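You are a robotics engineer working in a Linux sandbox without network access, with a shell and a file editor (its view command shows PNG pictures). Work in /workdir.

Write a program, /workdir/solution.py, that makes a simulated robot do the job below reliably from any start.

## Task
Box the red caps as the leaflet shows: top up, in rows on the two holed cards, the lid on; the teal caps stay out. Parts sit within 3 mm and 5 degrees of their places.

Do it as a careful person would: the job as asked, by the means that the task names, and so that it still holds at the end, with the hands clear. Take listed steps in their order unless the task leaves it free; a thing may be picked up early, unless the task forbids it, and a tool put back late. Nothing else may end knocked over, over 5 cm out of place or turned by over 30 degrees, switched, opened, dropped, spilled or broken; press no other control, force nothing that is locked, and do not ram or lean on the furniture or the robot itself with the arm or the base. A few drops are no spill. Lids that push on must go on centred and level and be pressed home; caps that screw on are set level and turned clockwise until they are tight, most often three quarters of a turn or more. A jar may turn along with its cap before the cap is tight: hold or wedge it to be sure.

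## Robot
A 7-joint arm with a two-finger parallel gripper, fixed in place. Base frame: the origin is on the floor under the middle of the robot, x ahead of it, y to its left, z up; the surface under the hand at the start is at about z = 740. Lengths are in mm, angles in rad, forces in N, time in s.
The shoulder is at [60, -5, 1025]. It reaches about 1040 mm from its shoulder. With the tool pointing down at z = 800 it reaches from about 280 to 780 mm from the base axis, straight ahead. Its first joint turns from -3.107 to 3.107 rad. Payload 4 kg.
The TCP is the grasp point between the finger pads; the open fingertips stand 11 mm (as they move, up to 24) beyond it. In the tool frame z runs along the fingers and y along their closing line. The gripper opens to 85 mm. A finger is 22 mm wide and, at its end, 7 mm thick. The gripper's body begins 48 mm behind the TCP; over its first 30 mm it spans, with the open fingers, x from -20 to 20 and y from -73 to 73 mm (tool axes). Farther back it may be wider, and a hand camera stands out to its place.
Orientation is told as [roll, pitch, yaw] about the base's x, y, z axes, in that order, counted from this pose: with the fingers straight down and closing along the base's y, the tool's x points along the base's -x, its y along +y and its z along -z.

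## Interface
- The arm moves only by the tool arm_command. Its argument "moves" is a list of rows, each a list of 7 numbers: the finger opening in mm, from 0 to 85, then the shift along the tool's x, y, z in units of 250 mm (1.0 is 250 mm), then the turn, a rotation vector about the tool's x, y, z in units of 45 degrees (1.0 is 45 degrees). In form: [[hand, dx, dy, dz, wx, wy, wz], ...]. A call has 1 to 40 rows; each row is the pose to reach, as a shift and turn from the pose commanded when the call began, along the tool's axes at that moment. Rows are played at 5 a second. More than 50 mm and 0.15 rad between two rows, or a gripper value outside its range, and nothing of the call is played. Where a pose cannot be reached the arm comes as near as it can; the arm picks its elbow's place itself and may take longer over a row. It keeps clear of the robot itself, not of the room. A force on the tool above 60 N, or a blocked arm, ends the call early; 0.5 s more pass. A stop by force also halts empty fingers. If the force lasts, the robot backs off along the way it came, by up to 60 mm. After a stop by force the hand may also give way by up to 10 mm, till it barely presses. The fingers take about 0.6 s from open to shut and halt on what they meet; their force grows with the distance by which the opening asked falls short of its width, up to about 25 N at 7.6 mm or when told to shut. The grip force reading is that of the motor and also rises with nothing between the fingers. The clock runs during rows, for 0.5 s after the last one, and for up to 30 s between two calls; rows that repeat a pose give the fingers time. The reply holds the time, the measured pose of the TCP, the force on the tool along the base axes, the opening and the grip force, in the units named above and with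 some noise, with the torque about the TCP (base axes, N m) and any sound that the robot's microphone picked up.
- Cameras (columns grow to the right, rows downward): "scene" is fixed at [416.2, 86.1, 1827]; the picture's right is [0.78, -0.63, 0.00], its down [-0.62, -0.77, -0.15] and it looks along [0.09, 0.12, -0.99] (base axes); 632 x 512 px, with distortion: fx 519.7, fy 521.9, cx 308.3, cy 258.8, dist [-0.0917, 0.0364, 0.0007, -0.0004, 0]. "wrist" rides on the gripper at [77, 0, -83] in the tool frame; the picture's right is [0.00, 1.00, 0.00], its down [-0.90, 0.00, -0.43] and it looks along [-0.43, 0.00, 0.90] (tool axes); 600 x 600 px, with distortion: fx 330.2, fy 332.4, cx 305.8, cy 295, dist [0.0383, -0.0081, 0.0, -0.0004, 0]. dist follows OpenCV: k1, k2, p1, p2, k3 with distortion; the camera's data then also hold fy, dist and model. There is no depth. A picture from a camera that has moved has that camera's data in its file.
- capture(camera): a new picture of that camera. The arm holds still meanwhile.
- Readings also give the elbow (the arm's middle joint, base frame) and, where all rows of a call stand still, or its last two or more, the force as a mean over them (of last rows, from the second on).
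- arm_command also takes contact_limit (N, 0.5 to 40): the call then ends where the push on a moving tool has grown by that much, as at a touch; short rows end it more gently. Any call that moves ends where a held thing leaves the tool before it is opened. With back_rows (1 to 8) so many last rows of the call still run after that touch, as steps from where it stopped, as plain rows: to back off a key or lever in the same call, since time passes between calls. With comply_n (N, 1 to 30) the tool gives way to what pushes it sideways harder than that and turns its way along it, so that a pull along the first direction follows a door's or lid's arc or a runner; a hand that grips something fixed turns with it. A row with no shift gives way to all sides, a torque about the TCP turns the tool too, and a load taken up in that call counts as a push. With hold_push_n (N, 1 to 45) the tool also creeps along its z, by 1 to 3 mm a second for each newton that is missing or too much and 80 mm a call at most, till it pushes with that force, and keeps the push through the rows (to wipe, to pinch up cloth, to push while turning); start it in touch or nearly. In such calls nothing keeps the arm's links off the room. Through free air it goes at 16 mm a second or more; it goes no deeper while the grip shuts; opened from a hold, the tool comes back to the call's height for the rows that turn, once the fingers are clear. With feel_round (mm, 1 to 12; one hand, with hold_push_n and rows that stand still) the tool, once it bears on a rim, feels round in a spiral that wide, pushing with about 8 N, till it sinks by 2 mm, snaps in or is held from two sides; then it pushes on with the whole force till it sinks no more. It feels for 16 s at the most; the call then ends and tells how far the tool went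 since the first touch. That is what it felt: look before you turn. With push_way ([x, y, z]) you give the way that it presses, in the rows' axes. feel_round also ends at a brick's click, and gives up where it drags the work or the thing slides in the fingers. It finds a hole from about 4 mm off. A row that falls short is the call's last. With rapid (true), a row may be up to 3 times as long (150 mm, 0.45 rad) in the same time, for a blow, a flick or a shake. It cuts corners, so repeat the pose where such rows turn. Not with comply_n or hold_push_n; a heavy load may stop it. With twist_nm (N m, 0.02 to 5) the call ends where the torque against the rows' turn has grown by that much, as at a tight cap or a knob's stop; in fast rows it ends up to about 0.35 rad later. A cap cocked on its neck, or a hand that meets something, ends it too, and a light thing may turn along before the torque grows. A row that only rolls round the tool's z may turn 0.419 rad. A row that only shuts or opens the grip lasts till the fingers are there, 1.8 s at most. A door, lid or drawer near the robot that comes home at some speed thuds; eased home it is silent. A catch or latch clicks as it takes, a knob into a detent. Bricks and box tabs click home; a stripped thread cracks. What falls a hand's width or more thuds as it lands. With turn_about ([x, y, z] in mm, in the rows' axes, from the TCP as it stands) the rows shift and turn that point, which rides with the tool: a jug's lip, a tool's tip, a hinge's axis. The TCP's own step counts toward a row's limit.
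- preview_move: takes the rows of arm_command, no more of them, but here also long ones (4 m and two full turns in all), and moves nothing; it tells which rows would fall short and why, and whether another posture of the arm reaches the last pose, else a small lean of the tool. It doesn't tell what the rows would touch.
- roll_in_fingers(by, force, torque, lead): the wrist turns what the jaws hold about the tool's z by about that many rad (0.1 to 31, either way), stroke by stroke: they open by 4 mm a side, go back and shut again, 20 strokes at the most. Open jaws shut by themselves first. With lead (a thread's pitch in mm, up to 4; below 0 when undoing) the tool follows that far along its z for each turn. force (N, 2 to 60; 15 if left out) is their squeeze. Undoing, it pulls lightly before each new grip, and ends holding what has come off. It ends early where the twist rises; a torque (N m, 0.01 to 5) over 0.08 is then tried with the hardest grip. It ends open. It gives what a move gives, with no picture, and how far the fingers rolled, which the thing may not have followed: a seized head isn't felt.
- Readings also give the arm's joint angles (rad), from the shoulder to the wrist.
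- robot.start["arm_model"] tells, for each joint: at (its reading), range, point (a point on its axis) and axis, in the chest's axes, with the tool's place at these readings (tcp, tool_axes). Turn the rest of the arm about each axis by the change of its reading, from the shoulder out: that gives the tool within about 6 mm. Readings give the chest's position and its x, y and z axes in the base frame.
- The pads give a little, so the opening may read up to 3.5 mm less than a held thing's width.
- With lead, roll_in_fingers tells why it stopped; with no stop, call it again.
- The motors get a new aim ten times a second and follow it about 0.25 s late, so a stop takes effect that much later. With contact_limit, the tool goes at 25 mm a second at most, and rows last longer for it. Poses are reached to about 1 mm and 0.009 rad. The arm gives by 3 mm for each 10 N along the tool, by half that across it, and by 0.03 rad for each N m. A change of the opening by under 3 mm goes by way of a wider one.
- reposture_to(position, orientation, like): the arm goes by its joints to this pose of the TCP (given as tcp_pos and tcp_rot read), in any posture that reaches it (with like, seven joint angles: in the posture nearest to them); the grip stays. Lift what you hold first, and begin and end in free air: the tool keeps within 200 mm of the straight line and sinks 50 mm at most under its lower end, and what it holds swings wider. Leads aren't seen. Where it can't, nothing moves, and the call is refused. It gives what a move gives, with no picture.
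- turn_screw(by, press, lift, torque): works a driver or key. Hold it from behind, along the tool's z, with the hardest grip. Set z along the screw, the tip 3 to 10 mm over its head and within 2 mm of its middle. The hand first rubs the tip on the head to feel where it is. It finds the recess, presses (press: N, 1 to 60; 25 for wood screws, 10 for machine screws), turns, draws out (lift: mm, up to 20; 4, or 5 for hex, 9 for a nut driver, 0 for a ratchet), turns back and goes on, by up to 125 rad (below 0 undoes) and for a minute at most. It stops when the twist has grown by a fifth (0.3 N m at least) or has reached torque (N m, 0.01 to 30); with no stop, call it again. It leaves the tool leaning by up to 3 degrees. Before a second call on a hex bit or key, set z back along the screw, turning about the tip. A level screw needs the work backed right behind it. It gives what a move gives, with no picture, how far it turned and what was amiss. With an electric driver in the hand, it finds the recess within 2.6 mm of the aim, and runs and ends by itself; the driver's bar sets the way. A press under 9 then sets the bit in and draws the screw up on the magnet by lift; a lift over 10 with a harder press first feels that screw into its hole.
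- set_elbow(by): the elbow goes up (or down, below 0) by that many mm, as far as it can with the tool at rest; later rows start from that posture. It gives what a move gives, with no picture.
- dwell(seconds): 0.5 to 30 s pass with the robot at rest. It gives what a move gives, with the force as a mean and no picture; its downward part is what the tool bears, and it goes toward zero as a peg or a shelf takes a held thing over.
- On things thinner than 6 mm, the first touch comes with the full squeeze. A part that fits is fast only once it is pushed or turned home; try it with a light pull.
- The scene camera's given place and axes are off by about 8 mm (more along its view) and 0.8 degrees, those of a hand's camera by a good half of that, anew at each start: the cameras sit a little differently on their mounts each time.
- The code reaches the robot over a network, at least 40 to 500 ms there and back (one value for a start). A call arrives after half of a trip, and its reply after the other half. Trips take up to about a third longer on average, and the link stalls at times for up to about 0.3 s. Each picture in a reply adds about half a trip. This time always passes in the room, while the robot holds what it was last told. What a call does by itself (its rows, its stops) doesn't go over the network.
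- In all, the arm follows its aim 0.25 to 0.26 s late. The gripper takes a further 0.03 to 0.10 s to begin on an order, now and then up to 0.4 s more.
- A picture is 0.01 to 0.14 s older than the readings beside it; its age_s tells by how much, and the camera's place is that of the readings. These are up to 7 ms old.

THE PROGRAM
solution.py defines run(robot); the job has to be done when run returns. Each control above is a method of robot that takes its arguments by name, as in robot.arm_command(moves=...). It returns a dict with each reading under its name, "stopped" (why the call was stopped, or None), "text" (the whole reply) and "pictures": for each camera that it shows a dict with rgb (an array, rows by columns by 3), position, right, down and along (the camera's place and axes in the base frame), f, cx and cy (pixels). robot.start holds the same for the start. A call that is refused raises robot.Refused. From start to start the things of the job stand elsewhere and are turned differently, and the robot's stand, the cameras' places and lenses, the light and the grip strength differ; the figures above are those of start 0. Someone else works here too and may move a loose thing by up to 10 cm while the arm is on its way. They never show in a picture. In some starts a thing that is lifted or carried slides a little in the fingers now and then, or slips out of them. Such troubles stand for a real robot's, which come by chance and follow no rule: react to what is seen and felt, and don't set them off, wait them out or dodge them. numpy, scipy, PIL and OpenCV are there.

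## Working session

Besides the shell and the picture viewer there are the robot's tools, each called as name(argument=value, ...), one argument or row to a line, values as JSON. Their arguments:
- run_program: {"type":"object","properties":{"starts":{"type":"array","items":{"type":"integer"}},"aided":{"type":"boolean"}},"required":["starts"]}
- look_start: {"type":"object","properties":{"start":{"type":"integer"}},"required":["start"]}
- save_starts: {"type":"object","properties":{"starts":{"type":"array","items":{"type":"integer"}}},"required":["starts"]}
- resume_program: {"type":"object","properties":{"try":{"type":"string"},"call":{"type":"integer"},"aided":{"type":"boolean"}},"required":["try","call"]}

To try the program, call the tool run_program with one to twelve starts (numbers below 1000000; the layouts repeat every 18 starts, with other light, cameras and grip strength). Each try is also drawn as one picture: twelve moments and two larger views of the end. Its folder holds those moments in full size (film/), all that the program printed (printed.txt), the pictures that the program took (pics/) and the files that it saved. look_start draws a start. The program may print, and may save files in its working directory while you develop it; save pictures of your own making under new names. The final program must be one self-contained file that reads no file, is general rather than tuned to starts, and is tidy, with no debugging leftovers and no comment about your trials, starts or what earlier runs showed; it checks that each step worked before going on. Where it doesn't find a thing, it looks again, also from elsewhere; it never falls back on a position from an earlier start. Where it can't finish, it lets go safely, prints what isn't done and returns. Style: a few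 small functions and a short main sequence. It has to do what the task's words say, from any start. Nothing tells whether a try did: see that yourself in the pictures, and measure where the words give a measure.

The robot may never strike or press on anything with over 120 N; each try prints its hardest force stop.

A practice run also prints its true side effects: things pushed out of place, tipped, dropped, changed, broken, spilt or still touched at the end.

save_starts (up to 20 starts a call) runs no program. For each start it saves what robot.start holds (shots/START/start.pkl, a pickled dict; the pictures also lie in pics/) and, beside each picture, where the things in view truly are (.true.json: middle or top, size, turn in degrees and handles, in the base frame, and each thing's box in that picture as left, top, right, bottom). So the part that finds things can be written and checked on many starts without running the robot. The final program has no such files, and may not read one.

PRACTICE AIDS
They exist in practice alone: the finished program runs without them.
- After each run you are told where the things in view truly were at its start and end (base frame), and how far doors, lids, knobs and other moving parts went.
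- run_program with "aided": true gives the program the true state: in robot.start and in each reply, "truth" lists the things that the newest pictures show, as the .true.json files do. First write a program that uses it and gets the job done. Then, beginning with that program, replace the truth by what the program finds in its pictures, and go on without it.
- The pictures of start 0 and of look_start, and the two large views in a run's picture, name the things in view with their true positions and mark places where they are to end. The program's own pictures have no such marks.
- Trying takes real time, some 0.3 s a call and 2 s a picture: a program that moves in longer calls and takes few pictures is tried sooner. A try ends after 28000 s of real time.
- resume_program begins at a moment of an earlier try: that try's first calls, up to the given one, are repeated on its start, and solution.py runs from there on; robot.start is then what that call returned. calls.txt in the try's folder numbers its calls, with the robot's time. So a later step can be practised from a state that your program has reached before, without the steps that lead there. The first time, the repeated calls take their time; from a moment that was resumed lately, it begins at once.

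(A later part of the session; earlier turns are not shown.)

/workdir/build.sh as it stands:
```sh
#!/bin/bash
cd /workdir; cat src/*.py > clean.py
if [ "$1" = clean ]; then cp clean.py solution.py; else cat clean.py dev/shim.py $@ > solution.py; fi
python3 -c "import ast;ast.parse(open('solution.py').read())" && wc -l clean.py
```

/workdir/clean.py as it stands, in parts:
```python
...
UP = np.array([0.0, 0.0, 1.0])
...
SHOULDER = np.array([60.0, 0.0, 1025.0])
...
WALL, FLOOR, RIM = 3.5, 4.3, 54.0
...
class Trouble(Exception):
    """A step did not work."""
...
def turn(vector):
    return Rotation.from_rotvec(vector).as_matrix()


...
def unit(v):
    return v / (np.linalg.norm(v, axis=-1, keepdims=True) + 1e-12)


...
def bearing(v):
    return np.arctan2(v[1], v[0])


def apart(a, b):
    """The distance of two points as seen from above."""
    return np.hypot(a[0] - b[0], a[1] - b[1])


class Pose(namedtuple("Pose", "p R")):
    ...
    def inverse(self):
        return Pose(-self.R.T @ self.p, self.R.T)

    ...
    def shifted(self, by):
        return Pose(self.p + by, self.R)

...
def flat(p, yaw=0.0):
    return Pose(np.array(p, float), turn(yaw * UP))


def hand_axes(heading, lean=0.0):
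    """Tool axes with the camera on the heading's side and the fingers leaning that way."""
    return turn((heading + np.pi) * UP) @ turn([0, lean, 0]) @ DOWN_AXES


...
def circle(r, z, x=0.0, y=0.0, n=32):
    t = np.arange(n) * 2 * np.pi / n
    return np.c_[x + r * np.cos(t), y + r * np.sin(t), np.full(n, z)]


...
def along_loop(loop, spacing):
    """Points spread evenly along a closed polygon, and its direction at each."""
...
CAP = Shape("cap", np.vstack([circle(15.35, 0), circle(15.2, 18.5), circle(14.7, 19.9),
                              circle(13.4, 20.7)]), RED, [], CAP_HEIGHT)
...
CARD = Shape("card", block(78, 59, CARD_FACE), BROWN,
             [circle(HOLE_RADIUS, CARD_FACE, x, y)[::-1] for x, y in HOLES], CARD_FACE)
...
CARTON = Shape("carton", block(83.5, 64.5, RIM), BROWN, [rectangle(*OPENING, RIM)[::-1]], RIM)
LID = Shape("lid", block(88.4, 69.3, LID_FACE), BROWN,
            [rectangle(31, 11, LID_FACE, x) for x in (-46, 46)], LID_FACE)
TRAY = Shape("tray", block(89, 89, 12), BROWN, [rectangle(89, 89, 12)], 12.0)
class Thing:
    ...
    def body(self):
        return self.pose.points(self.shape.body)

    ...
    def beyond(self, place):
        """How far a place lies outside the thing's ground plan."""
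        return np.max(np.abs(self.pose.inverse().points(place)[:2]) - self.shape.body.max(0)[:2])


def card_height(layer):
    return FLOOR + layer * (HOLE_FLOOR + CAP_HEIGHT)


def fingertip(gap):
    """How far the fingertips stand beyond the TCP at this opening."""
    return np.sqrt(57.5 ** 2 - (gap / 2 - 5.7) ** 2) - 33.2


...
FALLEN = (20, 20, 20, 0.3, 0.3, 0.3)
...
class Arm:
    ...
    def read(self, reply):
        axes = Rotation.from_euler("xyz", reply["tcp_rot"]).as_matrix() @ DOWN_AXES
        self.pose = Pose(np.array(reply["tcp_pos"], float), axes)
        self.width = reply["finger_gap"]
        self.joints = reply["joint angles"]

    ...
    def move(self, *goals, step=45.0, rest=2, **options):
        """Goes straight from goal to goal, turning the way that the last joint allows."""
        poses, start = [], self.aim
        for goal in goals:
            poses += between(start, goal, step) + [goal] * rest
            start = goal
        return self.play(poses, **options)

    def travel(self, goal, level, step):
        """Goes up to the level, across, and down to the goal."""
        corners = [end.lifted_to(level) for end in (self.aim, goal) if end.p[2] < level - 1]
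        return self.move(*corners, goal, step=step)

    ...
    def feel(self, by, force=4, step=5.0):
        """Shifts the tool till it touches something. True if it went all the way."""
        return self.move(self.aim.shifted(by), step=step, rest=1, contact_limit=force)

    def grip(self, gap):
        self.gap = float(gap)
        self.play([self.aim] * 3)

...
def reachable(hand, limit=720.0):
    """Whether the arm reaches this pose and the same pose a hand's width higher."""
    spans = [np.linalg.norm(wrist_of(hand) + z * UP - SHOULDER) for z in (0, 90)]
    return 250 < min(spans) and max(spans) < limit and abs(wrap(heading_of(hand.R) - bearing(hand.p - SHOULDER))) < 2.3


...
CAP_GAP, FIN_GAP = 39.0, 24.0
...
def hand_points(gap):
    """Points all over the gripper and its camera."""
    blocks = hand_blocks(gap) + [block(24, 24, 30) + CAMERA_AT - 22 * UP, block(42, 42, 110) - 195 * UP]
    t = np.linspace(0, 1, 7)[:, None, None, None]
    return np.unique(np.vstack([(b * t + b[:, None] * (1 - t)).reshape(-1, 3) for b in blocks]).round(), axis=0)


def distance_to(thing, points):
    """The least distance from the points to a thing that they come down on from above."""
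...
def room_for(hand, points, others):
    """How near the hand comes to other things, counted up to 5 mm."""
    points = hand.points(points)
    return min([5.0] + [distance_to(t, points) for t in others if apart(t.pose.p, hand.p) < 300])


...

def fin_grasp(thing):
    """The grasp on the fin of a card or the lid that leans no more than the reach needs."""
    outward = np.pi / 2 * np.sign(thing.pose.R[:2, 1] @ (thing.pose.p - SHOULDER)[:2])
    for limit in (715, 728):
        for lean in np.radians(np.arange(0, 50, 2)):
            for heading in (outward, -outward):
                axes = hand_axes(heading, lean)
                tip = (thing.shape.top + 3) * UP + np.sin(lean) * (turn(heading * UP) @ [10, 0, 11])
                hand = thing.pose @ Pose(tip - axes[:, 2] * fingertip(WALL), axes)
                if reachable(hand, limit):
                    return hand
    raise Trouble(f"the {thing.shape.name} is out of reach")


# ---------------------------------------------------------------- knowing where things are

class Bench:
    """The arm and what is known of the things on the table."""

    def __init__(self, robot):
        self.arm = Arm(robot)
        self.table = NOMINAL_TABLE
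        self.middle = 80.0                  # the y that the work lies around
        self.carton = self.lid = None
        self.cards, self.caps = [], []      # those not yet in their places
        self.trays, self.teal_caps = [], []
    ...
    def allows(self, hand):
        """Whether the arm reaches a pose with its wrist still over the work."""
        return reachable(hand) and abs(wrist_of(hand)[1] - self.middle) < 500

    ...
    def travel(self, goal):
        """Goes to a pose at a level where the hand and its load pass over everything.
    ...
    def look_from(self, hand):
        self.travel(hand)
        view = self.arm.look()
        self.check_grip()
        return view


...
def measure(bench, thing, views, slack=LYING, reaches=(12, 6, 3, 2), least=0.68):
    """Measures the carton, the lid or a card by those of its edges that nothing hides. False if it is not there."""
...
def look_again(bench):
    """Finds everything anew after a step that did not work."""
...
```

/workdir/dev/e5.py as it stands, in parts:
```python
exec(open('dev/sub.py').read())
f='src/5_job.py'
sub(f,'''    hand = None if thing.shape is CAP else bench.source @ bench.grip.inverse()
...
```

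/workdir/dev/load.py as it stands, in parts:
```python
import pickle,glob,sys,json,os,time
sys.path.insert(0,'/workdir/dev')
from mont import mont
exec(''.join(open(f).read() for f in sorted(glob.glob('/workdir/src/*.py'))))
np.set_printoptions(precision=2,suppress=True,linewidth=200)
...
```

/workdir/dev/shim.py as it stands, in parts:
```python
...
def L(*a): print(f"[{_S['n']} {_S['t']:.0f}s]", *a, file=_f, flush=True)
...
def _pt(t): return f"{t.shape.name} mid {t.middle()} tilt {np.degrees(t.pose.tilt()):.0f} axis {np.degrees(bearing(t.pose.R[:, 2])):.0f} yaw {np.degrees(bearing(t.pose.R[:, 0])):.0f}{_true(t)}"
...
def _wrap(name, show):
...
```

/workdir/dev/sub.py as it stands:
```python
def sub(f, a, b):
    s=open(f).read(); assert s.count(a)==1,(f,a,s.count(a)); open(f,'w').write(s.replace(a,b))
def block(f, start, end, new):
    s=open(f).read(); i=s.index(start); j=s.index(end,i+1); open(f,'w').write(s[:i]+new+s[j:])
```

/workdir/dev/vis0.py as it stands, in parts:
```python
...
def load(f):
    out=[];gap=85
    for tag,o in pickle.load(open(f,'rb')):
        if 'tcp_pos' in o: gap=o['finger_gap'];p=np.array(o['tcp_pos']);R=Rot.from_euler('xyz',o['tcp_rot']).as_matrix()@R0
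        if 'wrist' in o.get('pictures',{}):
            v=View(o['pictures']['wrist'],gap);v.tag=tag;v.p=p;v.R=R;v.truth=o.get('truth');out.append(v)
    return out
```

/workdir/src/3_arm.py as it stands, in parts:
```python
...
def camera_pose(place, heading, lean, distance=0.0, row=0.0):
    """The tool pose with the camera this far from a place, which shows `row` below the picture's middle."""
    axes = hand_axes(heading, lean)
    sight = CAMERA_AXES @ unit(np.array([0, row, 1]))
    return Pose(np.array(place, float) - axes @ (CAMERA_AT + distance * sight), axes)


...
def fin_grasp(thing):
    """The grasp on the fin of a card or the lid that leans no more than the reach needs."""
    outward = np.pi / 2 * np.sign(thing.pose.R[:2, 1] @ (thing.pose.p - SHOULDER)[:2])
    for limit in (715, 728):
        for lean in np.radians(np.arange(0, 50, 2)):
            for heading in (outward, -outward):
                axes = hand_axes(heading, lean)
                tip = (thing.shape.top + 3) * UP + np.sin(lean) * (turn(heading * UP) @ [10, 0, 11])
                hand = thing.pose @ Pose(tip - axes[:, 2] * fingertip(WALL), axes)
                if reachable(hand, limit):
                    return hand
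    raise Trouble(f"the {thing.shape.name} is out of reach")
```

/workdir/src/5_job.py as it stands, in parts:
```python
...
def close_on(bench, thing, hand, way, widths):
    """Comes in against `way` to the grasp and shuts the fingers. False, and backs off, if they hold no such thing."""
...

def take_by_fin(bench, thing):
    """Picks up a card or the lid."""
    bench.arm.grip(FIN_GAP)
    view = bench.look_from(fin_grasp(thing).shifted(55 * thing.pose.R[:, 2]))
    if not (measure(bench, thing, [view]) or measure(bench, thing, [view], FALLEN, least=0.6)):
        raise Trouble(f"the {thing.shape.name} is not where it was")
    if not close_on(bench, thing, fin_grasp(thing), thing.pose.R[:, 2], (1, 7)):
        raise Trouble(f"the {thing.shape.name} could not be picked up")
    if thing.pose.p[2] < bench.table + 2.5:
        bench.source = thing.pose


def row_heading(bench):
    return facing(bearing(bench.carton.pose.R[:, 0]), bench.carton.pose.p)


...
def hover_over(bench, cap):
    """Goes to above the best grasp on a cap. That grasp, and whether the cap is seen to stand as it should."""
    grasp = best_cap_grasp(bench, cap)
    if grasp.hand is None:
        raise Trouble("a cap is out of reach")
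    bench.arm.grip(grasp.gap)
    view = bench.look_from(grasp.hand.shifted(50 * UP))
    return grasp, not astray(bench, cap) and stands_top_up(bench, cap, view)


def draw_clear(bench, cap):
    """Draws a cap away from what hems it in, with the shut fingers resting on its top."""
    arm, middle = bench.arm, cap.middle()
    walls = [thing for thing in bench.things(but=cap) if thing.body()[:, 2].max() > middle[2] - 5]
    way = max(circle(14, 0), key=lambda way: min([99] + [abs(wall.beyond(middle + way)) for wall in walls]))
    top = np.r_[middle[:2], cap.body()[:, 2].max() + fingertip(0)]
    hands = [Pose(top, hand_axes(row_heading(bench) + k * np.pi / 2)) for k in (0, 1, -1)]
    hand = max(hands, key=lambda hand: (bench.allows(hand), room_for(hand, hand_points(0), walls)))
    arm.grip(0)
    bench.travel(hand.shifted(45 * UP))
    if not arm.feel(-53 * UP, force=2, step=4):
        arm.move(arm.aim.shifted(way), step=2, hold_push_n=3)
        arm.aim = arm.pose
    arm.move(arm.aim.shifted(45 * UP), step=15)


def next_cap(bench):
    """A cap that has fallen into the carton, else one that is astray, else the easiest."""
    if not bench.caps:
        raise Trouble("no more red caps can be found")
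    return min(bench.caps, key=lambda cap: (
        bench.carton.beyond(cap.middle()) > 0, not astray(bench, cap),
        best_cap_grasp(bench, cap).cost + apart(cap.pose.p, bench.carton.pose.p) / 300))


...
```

```bash
cd /workdir; cat > /tmp/ed.py <<'EOF'
import sys,glob; sys.path.insert(0,'/workdir/dev')
from sub import sub, block
f=[x for x in glob.glob('src/*.py') if 'def fin_grasp' in open(x).read()][0]; print(f)
s=open(f).read(); i=s.index('def fin_grasp('); j=s.index('is out of reach")\n',i)+len('is out of reach")\n')
open(f,'w').write(s[:i]+'''def fin_grasp(thing):
    """The grasp on the fin of a card or the lid that leans no more than the reach needs, or None."""
    outward = np.pi / 2 * np.sign(thing.pose.R[:2, 1] @ (thing.pose.p - SHOULDER)[:2])
    for lean in np.radians(np.arange(0, 46, 2)):
        for heading in (outward, -outward):
            axes = hand_axes(heading, lean)
            tip = (thing.shape.top + 3) * UP + np.sin(lean) * (turn(heading * UP) @ [10, 0, 11])
            hand = thing.pose @ Pose(tip - axes[:, 2] * fingertip(WALL), axes)
            if reachable(hand, 715):
                return hand
    return None


def resting_hand(thing):
    """The pose in which the shut fingers rest on the near side of a card or the lid, or None."""
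    a, b, top = thing.shape.body.max(0) - [11, 11, 0]
    sides = thing.pose.points([(a, 0, top), (-a, 0, top), (0, b, top), (0, -b, top)])
    spot = min(sides, key=lambda spot: apart(spot, SHOULDER))
    for lean in np.radians(np.arange(0, 62, 2)):
        axes = hand_axes(bearing(spot - SHOULDER), lean)
        hand = Pose(spot - axes @ [-11, 0, fingertip(0)], axes)
        if reachable(hand, 710):
            return hand
    return None
'''+s[j:])
f='src/5_job.py'
block(f,'def take_by_fin(','    if thing.pose.p[2] < bench.table + 2.5:\n        bench.source','''def draw(bench, hand, way):
    """Lets the shut fingers come down on a thing at this pose and draws it along the table."""
    arm = bench.arm
    arm.grip(0)
    bench.travel(hand.shifted(45 * UP))
    if not arm.feel(-53 * UP, force=2, step=4):
        arm.move(arm.aim.shifted(way), step=2, hold_push_n=3, push_way=(-UP @ hand.R).tolist())
        arm.aim = arm.pose
    arm.move(arm.aim.shifted(45 * UP), step=15)


def draw_nearer(bench, thing):
    """Draws a card or the lid into the hand's reach, by the shortest way that is clear."""
    hand, others = resting_hand(thing), bench.things(but=thing)
    inward = unit((SHOULDER - thing.pose.p) * [1, 1, 0])
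    ways = [length * turn(side * UP) @ inward for length in range(20, 200, 10) for side in (0, 0.35, -0.35, 0.7, -0.7)]
    ways = [way for way in ways if fin_grasp(Thing(thing.shape, thing.pose.shifted(way - 12 * inward)))]
    if not (hand and ways):
        raise Trouble(f"the {thing.shape.name} is out of reach")
    points = np.vstack([hand_points(0), hand.inverse().points(along_loop(thing.body()[-4:], 6.0)[0])])
    way = max(ways, key=lambda way: min(room_for(hand.shifted(t * way), points, others) for t in (0.4, 0.7, 1)))
    draw(bench, hand, way)
    thing.pose = thing.pose.shifted(way)


def take_by_fin(bench, thing):
    """Picks up a card or the lid."""
    if not fin_grasp(thing):
        draw_nearer(bench, thing)
    bench.arm.grip(FIN_GAP)
    view = bench.look_from(fin_grasp(thing).shifted(55 * thing.pose.R[:, 2]))
    if not (measure(bench, thing, [view]) or measure(bench, thing, [view], FALLEN, least=0.6)):
        raise Trouble(f"the {thing.shape.name} is not where it was")
    hand = fin_grasp(thing)
    if not (hand and close_on(bench, thing, hand, thing.pose.R[:, 2], (1, 7))):
        raise Trouble(f"the {thing.shape.name} could not be picked up")
''')
block(f,'def draw_clear(','def next_cap','''def draw_clear(bench, cap):
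    """Draws a cap away from what hems it in."""
    middle = cap.middle()
    walls = [thing for thing in bench.things(but=cap) if thing.body()[:, 2].max() > middle[2] - 5]
    way = max(circle(14, 0), key=lambda way: min([99] + [abs(wall.beyond(middle + way)) for wall in walls]))
    top = np.r_[middle[:2], cap.body()[:, 2].max() + fingertip(0)]
    hands = [Pose(top, hand_axes(row_heading(bench) + k * np.pi / 2)) for k in (0, 1, -1)]
    draw(bench, max(hands, key=lambda hand: (bench.allows(hand), room_for(hand, hand_points(0), walls))), way)


''')
EOF
python3 /tmp/ed.py; cat > dev/t11.py <<'EOF'
exec(open('/workdir/dev/load.py').read())
import types
carton=Thing(CARTON,flat([575,0,740],-np.pi/2))
for lean in (36,40,44,48):
    th=Thing(CARD,carton.pose@flat([0,0,card_height(0)])); l=np.radians(lean); axes=hand_axes(np.pi/2,l)
    hand=th.pose@Pose(9*UP+np.sin(l)*(turn(np.pi/2*UP)@[10,0,11])-axes[:,2]*fingertip(WALL),axes)
    print(lean,[round(distance_to(carton,hand.points(hand_points(g))),1) for g in (4.,14.)])
# every layout's cards and lid, moved by up to 100 mm
def draw(bench,hand,way): bench.log=(hand,way)
rng=np.random.default_rng(0)
for s in range(18):
    d=glob.glob(f'/workdir/runs/01[2347]_start{s}')+glob.glob(f'/workdir/runs/012_start{s+18}')
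    T=open(d[0]+'/dbg.txt').read().split('survey mount')[1].split('\n')[1:]
    import re
    things=[]
    for l in T:
        m=re.match(r'    (\w+) mid \[(.*?)\].*yaw (\S+)',l)
        if not m: break
        sh=dict(carton=CARTON,lid=LID,card=CARD,tray=TRAY,cap=CAP)[m[1]]
        things.append(Thing(sh,flat(np.array(m[2].split(),float)-sh.top/2*UP,np.radians(float(m[3])))))
    out=[]
    for th in things:
        if th.shape not in (CARD,LID) if False else th.shape.name not in('card','lid'): continue
        h=fin_grasp(th); n=bad=clash=0; far=0; lean=0; p0=th.pose
        for a in np.arange(0,6.28,.3):
            th.pose=p0.shifted(100*turn(a*UP)[:,0])
            others=[t for t in things if t is not th]
            if min(distance_to(t,along_loop(th.body()[-4:],6.)[0]) for t in others)<0 or fin_grasp(th): continue
            b=types.SimpleNamespace(things=lambda but:others); n+=1
            try:
                draw_nearer(b,th); far=max(far,np.linalg.norm(b.log[1])); lean=max(lean,np.degrees(np.arcsin(b.log[0].R[2,0])))
                clash+=min(distance_to(t,along_loop(th.body()[-4:],6.)[0]) for t in others)<2
            except Trouble: bad+=1
        th.pose=p0
        out.append(f"{th.shape.name} lean {np.degrees(np.arcsin(h.R[2,0])) if h else None:.0f} drags {n} bad {bad} clash {clash} max {far:.0f}/{lean:.0f}")
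    print(s,' | '.join(out))
EOF
time python3 dev/t11.py
```

```text
src/3_arm.py
36 [np.float64(11.4), np.float64(11.4)]
40 [np.float64(7.9), np.float64(7.9)]
44 [np.float64(5.5), np.float64(5.5)]
48 [np.float64(3.6), np.float64(3.6)]
0 lid lean 4 drags 0 bad 0 clash 0 max 0/0 | card lean 0 drags 0 bad 0 clash 0 max 0/0 | card lean 24 drags 3 bad 0 clash 0 max 120/32
1 lid lean 6 drags 0 bad 0 clash 0 max 0/0 | card lean 10 drags 0 bad 0 clash 0 max 0/0 | card lean 18 drags 0 bad 0 clash 0 max 0/0
2 lid lean 0 drags 0 bad 0 clash 0 max 0/0 | card lean 22 drags 3 bad 0 clash 0 max 30/32 | card lean 0 drags 0 bad 0 clash 0 max 0/0
3 lid lean 6 drags 0 bad 0 clash 0 max 0/0 | card lean 20 drags 0 bad 0 clash 0 max 0/0 | card lean 10 drags 0 bad 0 clash 0 max 0/0
4 lid lean 8 drags 0 bad 0 clash 0 max 0/0 | card lean 38 drags 10 bad 0 clash 0 max 90/48 | card lean 2 drags 0 bad 0 clash 0 max 0/0Traceback (most recent call last):
  File "/workdir/dev/t11.py", line 35, in <module>
    out.append(f"{th.shape.name} lean {np.degrees(np.arcsin(h.R[2,0])) if h else None:.0f} drags {n} bad {bad} clash {clash} max {far:.0f}/{lean:.0f}")
                                      ^^^^^^^^^^^^^^^^^^^^^^^^^^^^^^^^^^^^^^^^^^^^^^^^^^^^
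TypeError: unsupported format string passed to NoneType.__format__

real	0m14.886s
user	0m14.697s
sys	0m0.145s
```

```bash
cd /workdir; cat > /tmp/ed.py <<'EOF'
import sys,glob; sys.path.insert(0,'/workdir/dev')
from sub import sub, block
f='src/5_job.py'
sub(f,'''    way = max(ways, key=lambda way: min(room_for(hand.shifted(t * way), points, others) for t in (0.4, 0.7, 1)))
''','''    rooms = [min(room_for(hand.shifted(t * way), points, others) for t in (0.25, 0.5, 0.75, 1)) for way in ways]
    way = ways[np.argmin(np.linalg.norm(ways, axis=1) - 12 * np.array(rooms))]
''')
sub(f,'range(20, 200, 10)','range(20, 160, 10)')
sub('src/3_arm.py','np.arange(0, 46, 2)','np.arange(0, 50, 2)')
sub('dev/t11.py','if h else None:.0f}','if h else -1:.0f} at {th.pose.p[:2].round()}')
EOF
python3 /tmp/ed.py; time python3 dev/t11.py
```

```text
36 [np.float64(11.4), np.float64(11.4)]
40 [np.float64(7.9), np.float64(7.9)]
44 [np.float64(5.5), np.float64(5.5)]
48 [np.float64(3.6), np.float64(3.6)]
0 lid lean 4 at [744. 192.] drags 0 bad 0 clash 0 max 0/0 | card lean 0 at [748.  -0.] drags 0 bad 0 clash 0 max 0/0 | card lean 24 at [753. 419.] drags 1 bad 0 clash 1 max 20/32
1 lid lean 6 at [781.  77.] drags 0 bad 0 clash 0 max 0/0 | card lean 10 at [ 798. -121.] drags 0 bad 0 clash 0 max 0/0 | card lean 18 at [801. 268.] drags 0 bad 0 clash 0 max 0/0
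2 lid lean 0 at [732. 178.] drags 0 bad 0 clash 0 max 0/0 | card lean 22 at [760. 399.] drags 0 bad 0 clash 0 max 0/0 | card lean 0 at [757. -35.] drags 0 bad 0 clash 0 max 0/0
3 lid lean 6 at [778.  87.] drags 0 bad 0 clash 0 max 0/0 | card lean 20 at [812. 288.] drags 0 bad 0 clash 0 max 0/0 | card lean 10 at [ 802. -109.] drags 0 bad 0 clash 0 max 0/0
4 lid lean 8 at [741. 277.] drags 0 bad 0 clash 0 max 0/0 | card lean 38 at [780. 528.] drags 8 bad 0 clash 0 max 70/48 | card lean 2 at [757.  83.] drags 0 bad 0 clash 0 max 0/0
5 lid lean 0 at [720. 145.] drags 0 bad 0 clash 0 max 0/0 | card lean -1 at [ 778. -204.] drags 11 bad 0 clash 0 max 120/18 | card lean 14 at [752. 339.] drags 0 bad 0 clash 0 max 0/0
6 lid lean 0 at [744. 125.] drags 0 bad 0 clash 0 max 0/0 | card lean 14 at [748. 338.] drags 0 bad 0 clash 0 max 0/0 | card lean 2 at [757. -85.] drags 0 bad 0 clash 0 max 0/0
7 lid lean 2 at [739. 192.] drags 0 bad 0 clash 0 max 0/0 | card lean 22 at [756. 390.] drags 0 bad 0 clash 0 max 0/0 | card lean 0 at [748. -59.] drags 0 bad 0 clash 0 max 0/0
8 lid lean 2 at [ 751. -121.] drags 0 bad 0 clash 0 max 0/0 | card lean 4 at [766. 101.] drags 0 bad 0 clash 0 max 0/0 | card lean 14 at [ 756. -310.] drags 0 bad 0 clash 0 max 0/0
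9 lid lean 0 at [745.  72.] drags 0 bad 0 clash 0 max 0/0 | card lean 10 at [750. 292.] drags 0 bad 0 clash 0 max 0/0 | card lean 4 at [ 758. -135.] drags 0 bad 0 clash 0 max 0/0
10 lid lean 6 at [747. 230.] drags 0 bad 0 clash 0 max 0/0 | card lean 0 at [742.  -9.] drags 0 bad 0 clash 0 max 0/0 | card lean 34 at [754. 454.] drags 7 bad 0 clash 0 max 80/36
11 lid lean 2 at [738. 180.] drags 0 bad 0 clash 0 max 0/0 | card lean 0 at [757. -35.] drags 0 bad 0 clash 0 max 0/0 | card lean 22 at [754. 392.] drags 0 bad 0 clash 0 max 0/0
12 lid lean 2 at [737. 171.] drags 0 bad 0 clash 0 max 0/0 | card lean 0 at [754. -24.] drags 0 bad 0 clash 0 max 0/0 | card lean 22 at [742. 409.] drags 0 bad 0 clash 0 max 0/0
13 lid lean 10 at [745. 275.] drags 0 bad 0 clash 0 max 0/0 | card lean 2 at [757.  65.] drags 0 bad 0 clash 0 max 0/0 | card lean 36 at [751. 496.] drags 8 bad 0 clash 1 max 70/42
14 lid lean 0 at [720. 188.] drags 0 bad 0 clash 0 max 0/0 | card lean 0 at [752. -29.] drags 0 bad 0 clash 0 max 0/0 | card lean 22 at [757. 394.] drags 0 bad 0 clash 0 max 0/0
15 lid lean 10 at [793. 124.] drags 0 bad 0 clash 0 max 0/0 | card lean 16 at [ 827. -153.] drags 0 bad 0 clash 0 max 0/0 | card lean 30 at [808. 373.] drags 5 bad 0 clash 0 max 40/38
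16 lid lean 6 at [744. 237.] drags 0 bad 0 clash 0 max 0/0 | card lean 30 at [757. 445.] drags 6 bad 0 clash 0 max 50/36 | card lean 0 at [748.   9.] drags 0 bad 0 clash 0 max 0/0
17 lid lean 10 at [745. 289.] drags 0 bad 0 clash 0 max 0/0 | card lean 2 at [757.  93.] drags 0 bad 0 clash 0 max 0/0 | card lean 42 at [757. 491.] drags 8 bad 0 clash 1 max 100/40
real	0m27.515s
user	0m27.511s
sys	0m0.120s
```

```bash
cd /workdir; cat > /tmp/ed.py <<'EOF'
import sys,glob; sys.path.insert(0,'/workdir/dev')
from sub import sub, block
block('src/3_arm.py','    for lean in np.radians(np.arange(0, 50, 2)):\n        for heading in (outward','def resting_hand','''    for limit in (715, 728):
        for lean in np.radians(np.arange(0, 50, 2)):
            for heading in (outward, -outward):
                axes = hand_axes(heading, lean)
                tip = (thing.shape.top + 3) * UP + np.sin(lean) * (turn(heading * UP) @ [10, 0, 11])
                hand = thing.pose @ Pose(tip - axes[:, 2] * fingertip(WALL), axes)
                if reachable(hand, limit):
                    return hand
    return None


''')
sub('src/5_job.py','way - 12 * inward','way - 25 * inward')
sub('dev/t11.py','along_loop(th.body()[-4:],6.)[0]) for t in others)<2','along_loop(th.body()[-4:],6.)[0]) for t in others)<0')
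EOF
python3 /tmp/ed.py; time python3 dev/t11.py | tail -18 | cut -c1-260 | sed 's/ drags 0 bad 0 clash 0 max 0\/0//g'
cat > dev/x_far.py <<'EOF'

# ---- practice only: push the cards and the lid far out, to exercise drawing them back
_wrap('draw', lambda r, b, hand, way: f"way {way} lean {np.degrees(np.arcsin(hand.R[2, 0])):.0f} from {hand.p} to {b.arm.pose.p}")
_wrap('draw_nearer', lambda r, b, t: _pt(t))
_sv = survey
def survey(b):
    _sv(b)
    r = np.random.default_rng([3, int(abs(b.carton.pose.p[1]) * 7)])
    card = max(b.cards, key=lambda c: apart(c.pose.p, SHOULDER))
    side = np.sign(card.pose.p[1] - b.middle)
    for way in (np.array([r.uniform(25, 45), side * 55, 0]), np.array([10, side * 35, 0])):
        view = b.look_from(camera_pose(card.pose.p, bearing(card.pose.p - SHOULDER), 0.7, 280))
        measure(b, card, [view])
        far = Thing(CARD, card.pose.shifted(way))
        hand = resting_hand(far)
        if hand:
            L('PUSH', _pt(card), way)
            draw(b, hand.shifted(-way), way); card.pose = far.pose
    look_again(b)
    L('FAR', _pt(card), 'reach', bool(fin_grasp(card)))
    if r.random() < 0.5:
        b.cards.sort(key=lambda c: c is not card); _S['first'] = card
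_lc = lay_card
def lay_card(b):
    if _S.get('first') in b.cards and not b.held and not b.layers: take_by_fin(b, _S['first'])
    _lc(b)
EOF
./build.sh dev/x_far.py
```

```text
0 lid lean 4 at [744. 192.] | card lean 0 at [748.  -0.] | card lean 24 at [753. 419.]
1 lid lean 6 at [781.  77.] | card lean 10 at [ 798. -121.] | card lean 18 at [801. 268.]
2 lid lean 0 at [732. 178.] | card lean 22 at [760. 399.] | card lean 0 at [757. -35.]
3 lid lean 6 at [778.  87.] | card lean 20 at [812. 288.] | card lean 10 at [ 802. -109.]
4 lid lean 8 at [741. 277.] | card lean 38 at [780. 528.] drags 7 bad 0 clash 0 max 70/48 | card lean 2 at [757.  83.]
5 lid lean 0 at [720. 145.] | card lean 30 at [ 778. -204.] drags 11 bad 0 clash 0 max 120/18 | card lean 14 at [752. 339.]
6 lid lean 0 at [744. 125.] | card lean 14 at [748. 338.] | card lean 2 at [757. -85.]
7 lid lean 2 at [739. 192.] | card lean 22 at [756. 390.] | card lean 0 at [748. -59.]
8 lid lean 2 at [ 751. -121.] | card lean 4 at [766. 101.] | card lean 14 at [ 756. -310.]
9 lid lean 0 at [745.  72.] | card lean 10 at [750. 292.] | card lean 4 at [ 758. -135.]
10 lid lean 6 at [747. 230.] | card lean 0 at [742.  -9.] | card lean 34 at [754. 454.] drags 6 bad 0 clash 0 max 80/36
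11 lid lean 2 at [738. 180.] | card lean 0 at [757. -35.] | card lean 22 at [754. 392.]
12 lid lean 2 at [737. 171.] | card lean 0 at [754. -24.] | card lean 22 at [742. 409.]
13 lid lean 10 at [745. 275.] | card lean 2 at [757.  65.] | card lean 36 at [751. 496.] drags 7 bad 0 clash 1 max 70/42
14 lid lean 0 at [720. 188.] | card lean 0 at [752. -29.] | card lean 22 at [757. 394.]
15 lid lean 10 at [793. 124.] | card lean 16 at [ 827. -153.] | card lean 30 at [808. 373.] drags 4 bad 0 clash 0 max 40/38
16 lid lean 6 at [744. 237.] | card lean 30 at [757. 445.] drags 4 bad 0 clash 0 max 50/36 | card lean 0 at [748.   9.]
17 lid lean 10 at [745. 289.] | card lean 2 at [757.  93.] | card lean 42 at [757. 491.] drags 8 bad 0 clash 1 max 100/40
1373 clean.py
real	0m36.402s
user	0m36.001s
sys	0m0.167s
```

run_program(
  starts=[22,5,13,17,10,15],
  aided=true,
)

```text
start 22: the program ran to its end; ended at 1173 s after 562 calls; force stops 0; side effects: none; picture: runs/018_start22/film.png
truly, at the start (base frame, mm): cap carton middle [567.0, 263.0, 767.0], turned -93.0 degrees; holed card middle [780.0, 528.0, 752.0], turned -73.0 degrees; drained cap middle [378.0, 511.0, 750.0], turned -174.0 degrees; drained cap middle [489.0, 638.0, 750.0], turned -88.0 degrees; drained cap middle [415.0, 586.0, 750.0], turned -42.0 degrees; drained cap middle [581.0, 644.0, 750.0], turned -64.0 degrees; drained cap middle [379.0, 339.0, 750.0], turned 158.0 degrees; drained cap middle [442.0, 307.0, 750.0], turned -50.0 degrees; drained cap middle [549.0, 497.0, 754.0], turned 127.0 degrees; drained cap middle [554.0, 556.0, 754.0], turned -85.0 degrees; holed card middle [757.0, 83.0, 752.0], turned -92.0 degrees; drained cap middle [459.0, 208.0, 750.0],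 turned -143.0 degrees; drained cap middle [582.0, 90.0, 754.0], turned -141.0 degrees; drained cap middle [388.0, -42.0, 750.0], turned -173.0 degrees; drained cap middle [629.0, -91.0, 750.0], turned -155.0 degrees; drained cap middle [643.0, 78.0, 754.0], turned -54.0 degrees
truly, at the end (base frame, mm): carton lid middle [566.0, 264.0, 798.0], turned -93.0 degrees; drained cap middle [522.0, 65.0, 754.0], turned -50.0 degrees; draining tray middle [575.0, 65.0, 746.0], turned -90.0 degrees; drained cap middle [574.0, 442.0, 754.0], turned 110.0 degrees; draining tray middle [575.0, 495.0, 746.0], turned -90.0 degrees; cap packing leaflet middle [938.0, 198.0, 873.0], turned -89.0 degrees
Done: both cards and all 16 red caps are in the carton, and the lid is on.

start 5: the program ran to its end; ended at 1048 s after 559 calls; force stops 0; side effects: none; picture: runs/018_start5/film.png
truly, at the start (base frame, mm): cap carton middle [557.0, 106.0, 767.0], turned -91.0 degrees; holed card middle [752.0, 339.0, 752.0], turned -85.0 degrees; drained cap middle [628.0, 310.0, 754.0], turned 110.0 degrees; drained cap middle [582.0, 463.0, 750.0], turned 7.0 degrees; drained cap middle [581.0, 374.0, 754.0], turned -132.0 degrees; drained cap middle [510.0, 401.0, 754.0], turned 18.0 degrees; drained cap middle [365.0, 283.0, 750.0], turned 139.0 degrees; drained cap middle [665.0, 515.0, 750.0], turned -9.0 degrees; drained cap middle [412.0, 457.0, 750.0], turned 107.0 degrees; drained cap middle [377.0, 366.0, 750.0], turned 87.0 degrees; holed card middle [777.0, -204.0, 752.0], turned 180.0 degrees; drained cap middle [590.0, -231.0, 750.0], turned 150.0 degrees; drained cap middle [428.0, -130.0, 750.0], turned -147.0 degrees; drained cap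 middle [401.0, 200.0, 750.0], turned -164.0 degrees; drained cap middle [780.0, -53.0, 750.0], turned -11.0 degrees; drained cap middle [636.0, -38.0, 754.0], turned -82.0 degrees
truly, at the end (base frame, mm): carton lid middle [529.0, 164.0, 798.0], turned -90.0 degrees; drained cap middle [574.0, 292.0, 754.0], turned 110.0 degrees; drained cap middle [522.0, -85.0, 754.0], turned -50.0 degrees; draining tray middle [575.0, 345.0, 746.0], turned -90.0 degrees; draining tray middle [575.0, -85.0, 746.0], turned -90.0 degrees; cap packing leaflet middle [934.0, 130.0, 873.0], turned -90.0 degrees
Done: both cards and all 16 red caps are in the carton, and the lid is on.

start 13: the program ran to its end; ended at 1185 s after 590 calls; force stops 0; side effects: none; picture: runs/018_start13/film.png
truly, at the start (base frame, mm): cap carton middle [580.0, 261.0, 767.0], turned -92.0 degrees; holed card middle [751.0, 496.0, 752.0], turned -90.0 degrees; drained cap middle [634.0, 435.0, 754.0], turned 168.0 degrees; drained cap middle [339.0, 545.0, 750.0], turned 131.0 degrees; drained cap middle [376.0, 264.0, 750.0], turned 89.0 degrees; drained cap middle [410.0, 595.0, 750.0], turned 58.0 degrees; drained cap middle [449.0, 387.0, 750.0], turned -55.0 degrees; drained cap middle [489.0, 661.0, 750.0], turned -104.0 degrees; drained cap middle [373.0, 371.0, 750.0], turned -132.0 degrees; drained cap middle [464.0, 329.0, 750.0], turned 108.0 degrees; holed card middle [757.0, 65.0, 752.0], turned -88.0 degrees; drained cap middle [512.0, 129.0, 754.0], turned -168.0 degrees; drained cap middle [428.0, 4.0, 750.0], turned -123.0 degrees; drained cap middle [616.0, -117.0, 750.0], turned -88.0 degrees; drained cap middle [631.0, 34.0, 754.0], turned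 123.0 degrees; drained cap middle [450.0, -55.0, 750.0], turned -4.0 degrees
truly, at the end (base frame, mm): cap carton middle [582.0, 261.0, 767.0], turned -91.0 degrees; carton lid middle [582.0, 261.0, 798.0], turned -91.0 degrees; drained cap middle [522.0, 65.0, 754.0], turned -50.0 degrees; draining tray middle [575.0, 65.0, 746.0], turned -90.0 degrees; drained cap middle [574.0, 442.0, 754.0], turned 110.0 degrees; draining tray middle [575.0, 495.0, 746.0], turned -90.0 degrees; cap packing leaflet middle [946.0, 285.0, 873.0], turned -90.0 degrees
Done: both cards and all 16 red caps are in the carton, and the lid is on.

start 17: the program ran to its end; ended at 1114 s after 599 calls; force stops 0; side effects: none; picture: runs/018_start17/film.png
truly, at the start (base frame, mm): cap carton middle [573.0, 260.0, 767.0], turned -86.0 degrees; holed card middle [757.0, 491.0, 752.0], turned -97.0 degrees; drained cap middle [515.0, 493.0, 754.0], turned 176.0 degrees; drained cap middle [392.0, 411.0, 750.0], turned 151.0 degrees; drained cap middle [369.0, 468.0, 750.0], turned 124.0 degrees; drained cap middle [459.0, 324.0, 750.0], turned -16.0 degrees; drained cap middle [572.0, 653.0, 750.0], turned -33.0 degrees; drained cap middle [465.0, 379.0, 750.0], turned -39.0 degrees; drained cap middle [510.0, 549.0, 754.0], turned -117.0 degrees; drained cap middle [424.0, 633.0, 750.0], turned -154.0 degrees; holed card middle [757.0, 93.0, 752.0], turned -92.0 degrees; drained cap middle [401.0, 134.0, 750.0], turned -156.0 degrees; drained cap middle [390.0, 312.0, 750.0], turned 124.0 degrees; drained cap middle [434.0, 250.0, 750.0], turned -74.0 degrees; drained cap middle [797.0, -49.0, 750.0], turned 139.0 degrees; drained cap middle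 [391.0, 78.0, 750.0], turned 16.0 degrees
truly, at the end (base frame, mm): carton lid middle [571.0, 262.0, 798.0], turned -86.0 degrees; draining tray middle [575.0, 65.0, 746.0], turned -90.0 degrees; drained cap middle [574.0, 442.0, 754.0], turned 110.0 degrees; draining tray middle [575.0, 495.0, 746.0], turned -90.0 degrees; cap packing leaflet middle [944.0, 296.0, 873.0], turned -90.0 degrees
Done: both cards and all 16 red caps are in the carton, and the lid is on.

start 10: the program ran to its end; ended at 1320 s after 636 calls; force stops 0; side effects: none; picture: runs/018_start10/film.png
truly, at the start (base frame, mm): cap carton middle [552.0, 252.0, 767.0], turned 6.0 degrees; holed card middle [753.0, 454.0, 752.0], turned -100.0 degrees; drained cap middle [628.0, 583.0, 750.0], turned -145.0 degrees; drained cap middle [355.0, 425.0, 750.0], turned -156.0 degrees; drained cap middle [391.0, 488.0, 750.0], turned -177.0 degrees; drained cap middle [574.0, 448.0, 754.0], turned -14.0 degrees; drained cap middle [761.0, 583.0, 750.0], turned 93.0 degrees; drained cap middle [441.0, 573.0, 750.0], turned -107.0 degrees; drained cap middle [644.0, 418.0, 754.0], turned -30.0 degrees; drained cap middle [335.0, 360.0, 750.0], turned -100.0 degrees; holed card middle [742.0, -9.0, 752.0], turned -88.0 degrees; drained cap middle [606.0, -128.0, 750.0], turned 36.0 degrees; drained cap middle [639.0, 126.0, 750.0], turned 31.0 degrees; drained cap middle [389.0, 312.0, 750.0], turned -145.0 degrees; drained cap middle [514.0, 71.0, 754.0], turned -101.0 degrees; drained cap middle [392.0, 220.0, 750.0], turned -135.0 degrees
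truly, at the end (base frame, mm): carton lid middle [553.0, 251.0, 798.0], turned 6.0 degrees; drained cap middle [574.0, 392.0, 754.0], turned 110.0 degrees; draining tray middle [575.0, 445.0, 746.0], turned -90.0 degrees; drained cap middle [522.0, 15.0, 754.0], turned -50.0 degrees; draining tray middle [575.0, 15.0, 746.0], turned -90.0 degrees; cap packing leaflet middle [941.0, 227.0, 873.0], turned -89.0 degrees
Trouble: the lid could not be picked up.
Done: both cards and all 16 red caps are in the carton, and the lid is on.

start 15: the program ran to its end; ended at 1228 s after 669 calls; force stops 0; side effects: none; picture: runs/018_start15/film.png
truly, at the start (base frame, mm): cap carton middle [448.0, 116.0, 767.0], turned 167.0 degrees; holed card middle [808.0, 373.0, 752.0], turned -94.0 degrees; drained cap middle [571.0, 502.0, 750.0], turned -116.0 degrees; drained cap middle [675.0, 295.0, 754.0], turned -165.0 degrees; drained cap middle [536.0, 230.0, 750.0], turned 91.0 degrees; drained cap middle [682.0, 356.0, 754.0], turned 24.0 degrees; drained cap middle [638.0, 118.0, 750.0], turned 131.0 degrees; drained cap middle [700.0, 489.0, 750.0], turned -122.0 degrees; drained cap middle [415.0, 266.0, 750.0], turned -93.0 degrees; drained cap middle [642.0, 514.0, 750.0], turned -106.0 degrees; holed card middle [827.0, -152.0, 752.0], turned -96.0 degrees; drained cap middle [392.0, -58.0, 750.0], turned -46.0 degrees; drained cap middle [686.0, -56.0, 754.0], turned -157.0 degrees; drained cap middle [618.0, 42.0, 750.0], turned 149.0 degrees; drained cap middle [454.0, 2.0, 750.0], turned 8.0 degrees; drained cap middle [721.0, -240.0, 750.0], turned 23.0 degrees
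truly, at the end (base frame, mm): cap carton middle [448.0, 113.0, 767.0], turned 167.0 degrees; carton lid middle [449.0, 113.0, 798.0], turned -13.0 degrees; drained cap middle [624.0, 292.0, 754.0], turned 110.0 degrees; draining tray middle [625.0, -85.0, 746.0], turned -90.0 degrees; draining tray middle [625.0, 345.0, 746.0], turned -90.0 degrees
Done: both cards and all 16 red caps are in the carton, and the lid is on.
```

```bash
cd /workdir; for s in 22 5 13 17 10 15; do echo "== $s"; grep -E "PUSH|\] draw|FAR|close_on .* (card|lid)|raised|relocate_carton" runs/018_start$s/dbg.txt | cut -c1-190; done; grep -A3 draw_nearer runs/018_*/dbg.txt | grep refit | cut -c1-200;  grep -n "refit carton" runs/018_start5/dbg.txt | cut -c1-130 | awk 'NR<4 || NR%8==0'
```

```text
== 22
[35 106s] PUSH card mid [779.8 527.8 743.3] tilt 0 axis -102 yaw 107 true [780.0, 528.0, 752.0] -73.0 tilt 0 [32. 55.  0.]
[41 126s] draw way [32. 55.  0.] lean 40 from [728.4 509.7 771.7] to [759.9 565.6 813.4]
[44 130s] PUSH card mid [810.6 581.4 743.4] tilt 0 axis -108 yaw 107 true [811.0, 582.0, 752.0] -73.0 tilt 0 [10. 35.  0.]
[49 146s] draw way [10. 35.  0.] lean 46 from [757.2 561.5 771. ] to [766.9 595.6 811.8]
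[69 186s] relocate_carton True carton mid [567.6 262.7 766.8] tilt 0 axis 100 yaw -93 true [567.0, 263.0, 767.0] -93.0 tilt 0
[78 204s] relocate_carton True carton mid [567.4 262.9 766.9] tilt 0 axis 105 yaw -93 true [567.0, 263.0, 767.0] -93.0 tilt 0
[78 204s] FAR card mid [820.8 614.5 743.5] tilt 0 axis -121 yaw 107 true [821.0, 615.0, 752.0] -73.0 tilt 0 reach False
[84 256s] draw way [-54.5 -44.    0. ] lean 46 from [767.4 594.6 771.1] to [711.8 551.1 814.7]
[84 256s] draw_nearer card mid [766.3 570.5 743.5] tilt 0 axis -121 yaw 107
[92 271s] close_on True card at [768.4 572.  740.5] err [-0.4  0.5  0. ] w 3.5 head 17 lean 44
[304 671s] close_on True card at [757.4  82.6 740.4] err [ 0.6  1.2 -0.2] w 4.0 head -2 lean 2
[547 1143s] close_on True lid at [740.6 276.4 740. ] err [-0.3  0.7  0.4] w 4.0 head 7 lean 8
== 5
[35 99s] PUSH card mid [752.3 339.2 743.6] tilt 0 axis -135 yaw 95 true [752.0, 339.0, 752.0] -85.0 tilt 0 [25.4 55.   0. ]
[41 118s] draw way [25.4 55.   0. ] lean 16 from [707.8 337.4 772.7] to [732.3 393.2 816.6]
[44 121s] PUSH card mid [776.  388.6 743.6] tilt 0 axis -137 yaw 92 true [776.0, 389.0, 752.0] -88.0 tilt 0 [10. 35.  0.]
[49 136s] draw way [10. 35.  0.] lean 20 from [729.9 388.3 772.9] to [740.3 422.3 817.8]
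[68 172s] relocate_carton True carton mid [525.8 162.2 767. ] tilt 0 axis -1 yaw -90 true [526.0, 162.0, 767.0] -90.0 tilt 0
[77 194s] relocate_carton True carton mid [525.9 162.1 767. ] tilt 0 axis -5 yaw -90 true [526.0, 162.0, 767.0] -90.0 tilt 0
[77 194s] FAR card mid [783.2 414.4 743.5] tilt 0 axis -152 yaw 86 true [783.0, 414.0, 752.0] -94.0 tilt 0 reach True
[85 239s] close_on True card at [783.  414.2 740.5] err [ 0.5 -0.1  0.5] w 4.0 head -4 lean 30
[297 597s] close_on True card at [ 777.4 -204.5  740.4] err [0.7 1.6 0.8] w 4.3 head 270 lean 30
[545 1022s] close_on True lid at [719.9 144.7 739.8] err [0.3 0.7 0.5] w 4.0 head 4 lean 0
== 13
[35 104s] PUSH card mid [750.6 496.3 743.5] tilt 0 axis -90 yaw 90 true [751.0, 496.0, 752.0] -90.0 tilt 0 [34.7 55.   0. ]
[41 123s] draw way [34.7 55.   0. ] lean 34 from [747.3 426.9 772.6] to [781.6 482.7 815.4]
[44 127s] PUSH card mid [783.4 548.9 743.6] tilt 0 axis -114 yaw 90 true [783.0, 549.0, 752.0] -90.0 tilt 0 [10. 35.  0.]
[49 142s] draw way [10. 35.  0.] lean 38 from [778.7 478.4 772.3] to [788.  512.9 815.3]
[68 179s] relocate_carton True carton mid [580.5 260.6 767. ] tilt 0 axis 112 yaw -92 true [580.0, 261.0, 767.0] -92.0 tilt 0
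[77 196s] relocate_carton True carton mid [580.5 260.6 766.6] tilt 0 axis 40 yaw -92 true [580.0, 261.0, 767.0] -92.0 tilt 0
[77 196s] FAR card mid [793.8 579.4 743.4] tilt 0 axis -114 yaw 88 true [794.0, 579.0, 752.0] -92.0 tilt 0 reach False
[85 242s] close_on True card at [756.8  64.9 740.3] err [ 0.5 -0.7 -0.3] w 4.1 head 2 lean 2
[306 643s] draw way [-54.9 -43.4   0. ] lean 38 from [786.1 508.9 772.1] to [731.4 466.7 815.8]
[306 643s] draw_nearer card mid [738.9 536.  743.4] tilt 0 axis -114 yaw 88
[314 658s] close_on True card at [739.9 537.3 740.5] err [ 0.4 -0.5 -1. ] w 4.0 head -2 lean 44
[327 684s] relocate_carton True carton mid [580.8 261.  766.7] tilt 0 axis -114 yaw -91 true [581.0, 261.0, 767.0] -91.0 tilt 0
[573 1153s] close_on True lid at [745.6 275.2 739.9] err [ 0.3  0.3 -0.5] w 4.0 head -1 lean 10
== 17
[35 98s] PUSH card mid [756.9 491.4 743.3] tilt 0 axis 69 yaw 83 true [757.0, 491.0, 752.0] -97.0 tilt 0 [30.4 55.   0. ]
[41 116s] draw way [30.4 55.   0. ] lean 32 from [746.2 423.  772.5] to [776.9 477.3 816.7]
[44 119s] PUSH card mid [784.6 542.2 743.4] tilt 0 axis 74 yaw 83 true [785.0, 542.0, 752.0] -97.0 tilt 0 [10. 35.  0.]
[49 133s] draw way [10. 35.  0.] lean 36 from [772.5 472.6 772.3] to [783.  507.5 813.5]
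[68 168s] relocate_carton True carton mid [572.9 260.1 766.5] tilt 0 axis 128 yaw -86 true [573.0, 260.0, 767.0] -86.0 tilt 0
[77 184s] relocate_carton True carton mid [572.9 260.1 766.6] tilt 0 axis 138 yaw -86 true [573.0, 260.0, 767.0] -86.0 tilt 0
[77 184s] FAR card mid [795.1 575.8 743.1] tilt 0 axis 112 yaw 83 true [795.0, 576.0, 752.0] -97.0 tilt 0 reach False
[85 228s] close_on True card at [757.1  93.4 740.1] err [-0.4  0.4 -0.6] w 4.0 head -2 lean 2
[305 600s] draw way [-47.5 -76.4   0. ] lean 36 from [782.7 506.3 772. ] to [736.8 429.7 816. ]
[305 600s] draw_nearer card mid [747.5 499.3 743.1] tilt 0 axis 112 yaw 83
[313 614s] close_on True card at [749.2 500.5 740.2] err [-0.2  0.2  0.2] w 3.8 head -7 lean 42
[584 1087s] close_on True lid at [745.1 288.9 739.7] err [-0.6  0.3  0.9] w 4.2 head 5 lean 10
== 10
[35 106s] PUSH card mid [753.3 454.3 743.4] tilt 0 axis -131 yaw 80 true [753.0, 454.0, 752.0] -100.0 tilt 0 [32.3 55.   0. ]
[41 126s] draw way [32.3 55.   0. ] lean 28 from [740.2 387.5 772.8] to [772.2 442.6 815.8]
[44 130s] PUSH card mid [785.2 507.6 743.2] tilt 0 axis -131 yaw 80 true [785.0, 508.0, 752.0] -100.0 tilt 0 [10. 35.  0.]
[49 145s] draw way [10. 35.  0.] lean 32 from [770.6 439.8 772.4] to [779.2 474.2 814.7]
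[68 184s] relocate_carton True carton mid [552.  252.3 766.7] tilt 0 axis -15 yaw 6 true [552.0, 252.0, 767.0] 6.0 tilt 0
[77 202s] relocate_carton True carton mid [551.8 252.  766.4] tilt 0 axis -4 yaw 6 true [552.0, 252.0, 767.0] 6.0 tilt 0
[77 202s] FAR card mid [795.4 539.5 743.3] tilt 0 axis -146 yaw 80 true [795.0, 539.0, 752.0] -100.0 tilt 0 reach False
[86 249s] close_on True card at [741.7  -8.8 740. ] err [-2.5  0.  -0.2] w 3.9 head 2 lean 0
[305 670s] draw way [-38.8 -58.2   0. ] lean 32 from [780.9 471.7 772.4] to [739.9 415.1 817.3]
[305 670s] draw_nearer card mid [756.6 481.3 743.3] tilt 0 axis -146 yaw 80
[313 686s] close_on True card at [757.3 482.5 740.1] err [ 1.1 -0.1  0.1] w 3.9 head -10 lean 42
[575 1197s] close_on False lid at [746.5 230.4 739.7] err [ 1.3  0.4 40.1] w 24.1 head 1 lean 6
[575 1197s] close_lid raised Trouble('the lid could not be picked up')
[594 1227s] relocate_carton True carton mid [552.3 250.9 766.3] tilt 0 axis 28 yaw 6 true [552.0, 251.0, 767.0] 6.0 tilt 0
[603 1244s] relocate_carton True carton mid [552.5 250.8 766.3] tilt 0 axis 28 yaw 6 true [552.0, 251.0, 767.0] 6.0 tilt 0
[617 1282s] close_on True lid at [734.7 202.3 739.4] err [ 0.6 -1.9  1. ] w 3.9 head 3 lean 2
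== 15
[35 98s] PUSH card mid [807.3 373.  743.8] tilt 0 axis -104 yaw 86 true [808.0, 373.0, 752.0] -94.0 tilt 0 [26.5 55.   0. ]
[41 116s] draw way [26.5 55.   0. ] lean 28 from [758.1 375.6 773.2] to [784.5 428.6 816.3]
[44 119s] PUSH card mid [831.3 424.8 744. ] tilt 0 axis -111 yaw 86 true [832.0, 425.0, 752.0] -94.0 tilt 0 [10. 35.  0.]
[49 133s] draw way [10. 35.  0.] lean 32 from [780.5 426.4 773.2] to [792.6 460.8 813.2]
[69 170s] relocate_carton True carton mid [448.3 115.7 766.9] tilt 0 axis 160 yaw -13 true [448.0, 116.0, 767.0] 167.0 tilt 0
[78 186s] relocate_carton True carton mid [448.2 115.8 767. ] tilt 0 axis 123 yaw -13 true [448.0, 116.0, 767.0] 167.0 tilt 0
[78 186s] FAR card mid [841.2 458.8 743.8] tilt 0 axis -128 yaw 86 true [841.0, 459.0, 752.0] -94.0 tilt 0 reach True
[88 231s] close_on True card at [ 827.  -152.5  740.6] err [ 0.  -0.   1.3] w 3.8 head -6 lean 16
[344 659s] close_on True card at [840.8 458.8 740.8] err [-0.4  0.7  1.4] w 4.2 head -4 lean 48
[645 1190s] close_on True lid at [792.9 123.6 740.1] err [ 0.1 -1.3 -0.9] w 4.4 head 13 lean 10
runs/018_start10/dbg.txt-[309 677s] refit card True ag 0.99 [757.3 482.5 740.1] r[-0.  -0.  79.8] true [757.0, 482.0, 752.0] -100.0 tilt 0
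runs/018_start13/dbg.txt-[310 649s] refit card True ag 0.99 [739.9 537.3 740.5] r[-0.  -0.  87.5] true [740.0, 537.0, 752.0] -93.0 tilt 0
runs/018_start17/dbg.txt-[309 606s] refit card True ag 0.99 [749.2 500.5 740.2] r[-0.   0.  82.9] true [749.0, 501.0, 752.0] -97.0 tilt 0
runs/018_start22/dbg.txt-[88 262s] refit card True ag 1.00 [768.4 572.  740.5] r[ -0.   -0.  106.6] true [768.0, 572.0, 752.0] -73.0 tilt 0
37:[68 172s] refit carton False ag 0.07 [557.2 106.5 740. ] r[  0.   -0.  -90.7]
42:[77 194s] refit carton True ag 1.00 [525.9 162.1 740. ] r[ -0.    0.  -89.9] true [526.0, 162.0, 767.0] -90.0 tilt 0
60:[88 245s] refit carton True ag 1.00 [525.9 161.8 739.8] r[ -0.    0.  -89.9] true [526.0, 162.0, 767.0] -90.0 tilt 0
98:[147 345s] refit carton True ag 0.91 [527.9 162.6 739.8] r[ -0.    0.  -90.2] true [528.0, 163.0, 767.0] -90.0 tilt 0
160:[241 499s] refit carton True ag 1.00 [527.9 162.6 739.9] r[ -0.    0.  -90.2] true [528.0, 163.0, 767.0] -90.0 tilt 0
223:[336 663s] refit carton True ag 1.00 [527.9 162.6 739.8] r[ -0.    0.  -90.1] true [528.0, 163.0, 767.0] -90.0 tilt 0
283:[430 817s] refit carton True ag 1.00 [527.9 163.  739.9] r[ -0.   -0.  -90.1] true [528.0, 163.0, 767.0] -90.0 tilt 0
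```

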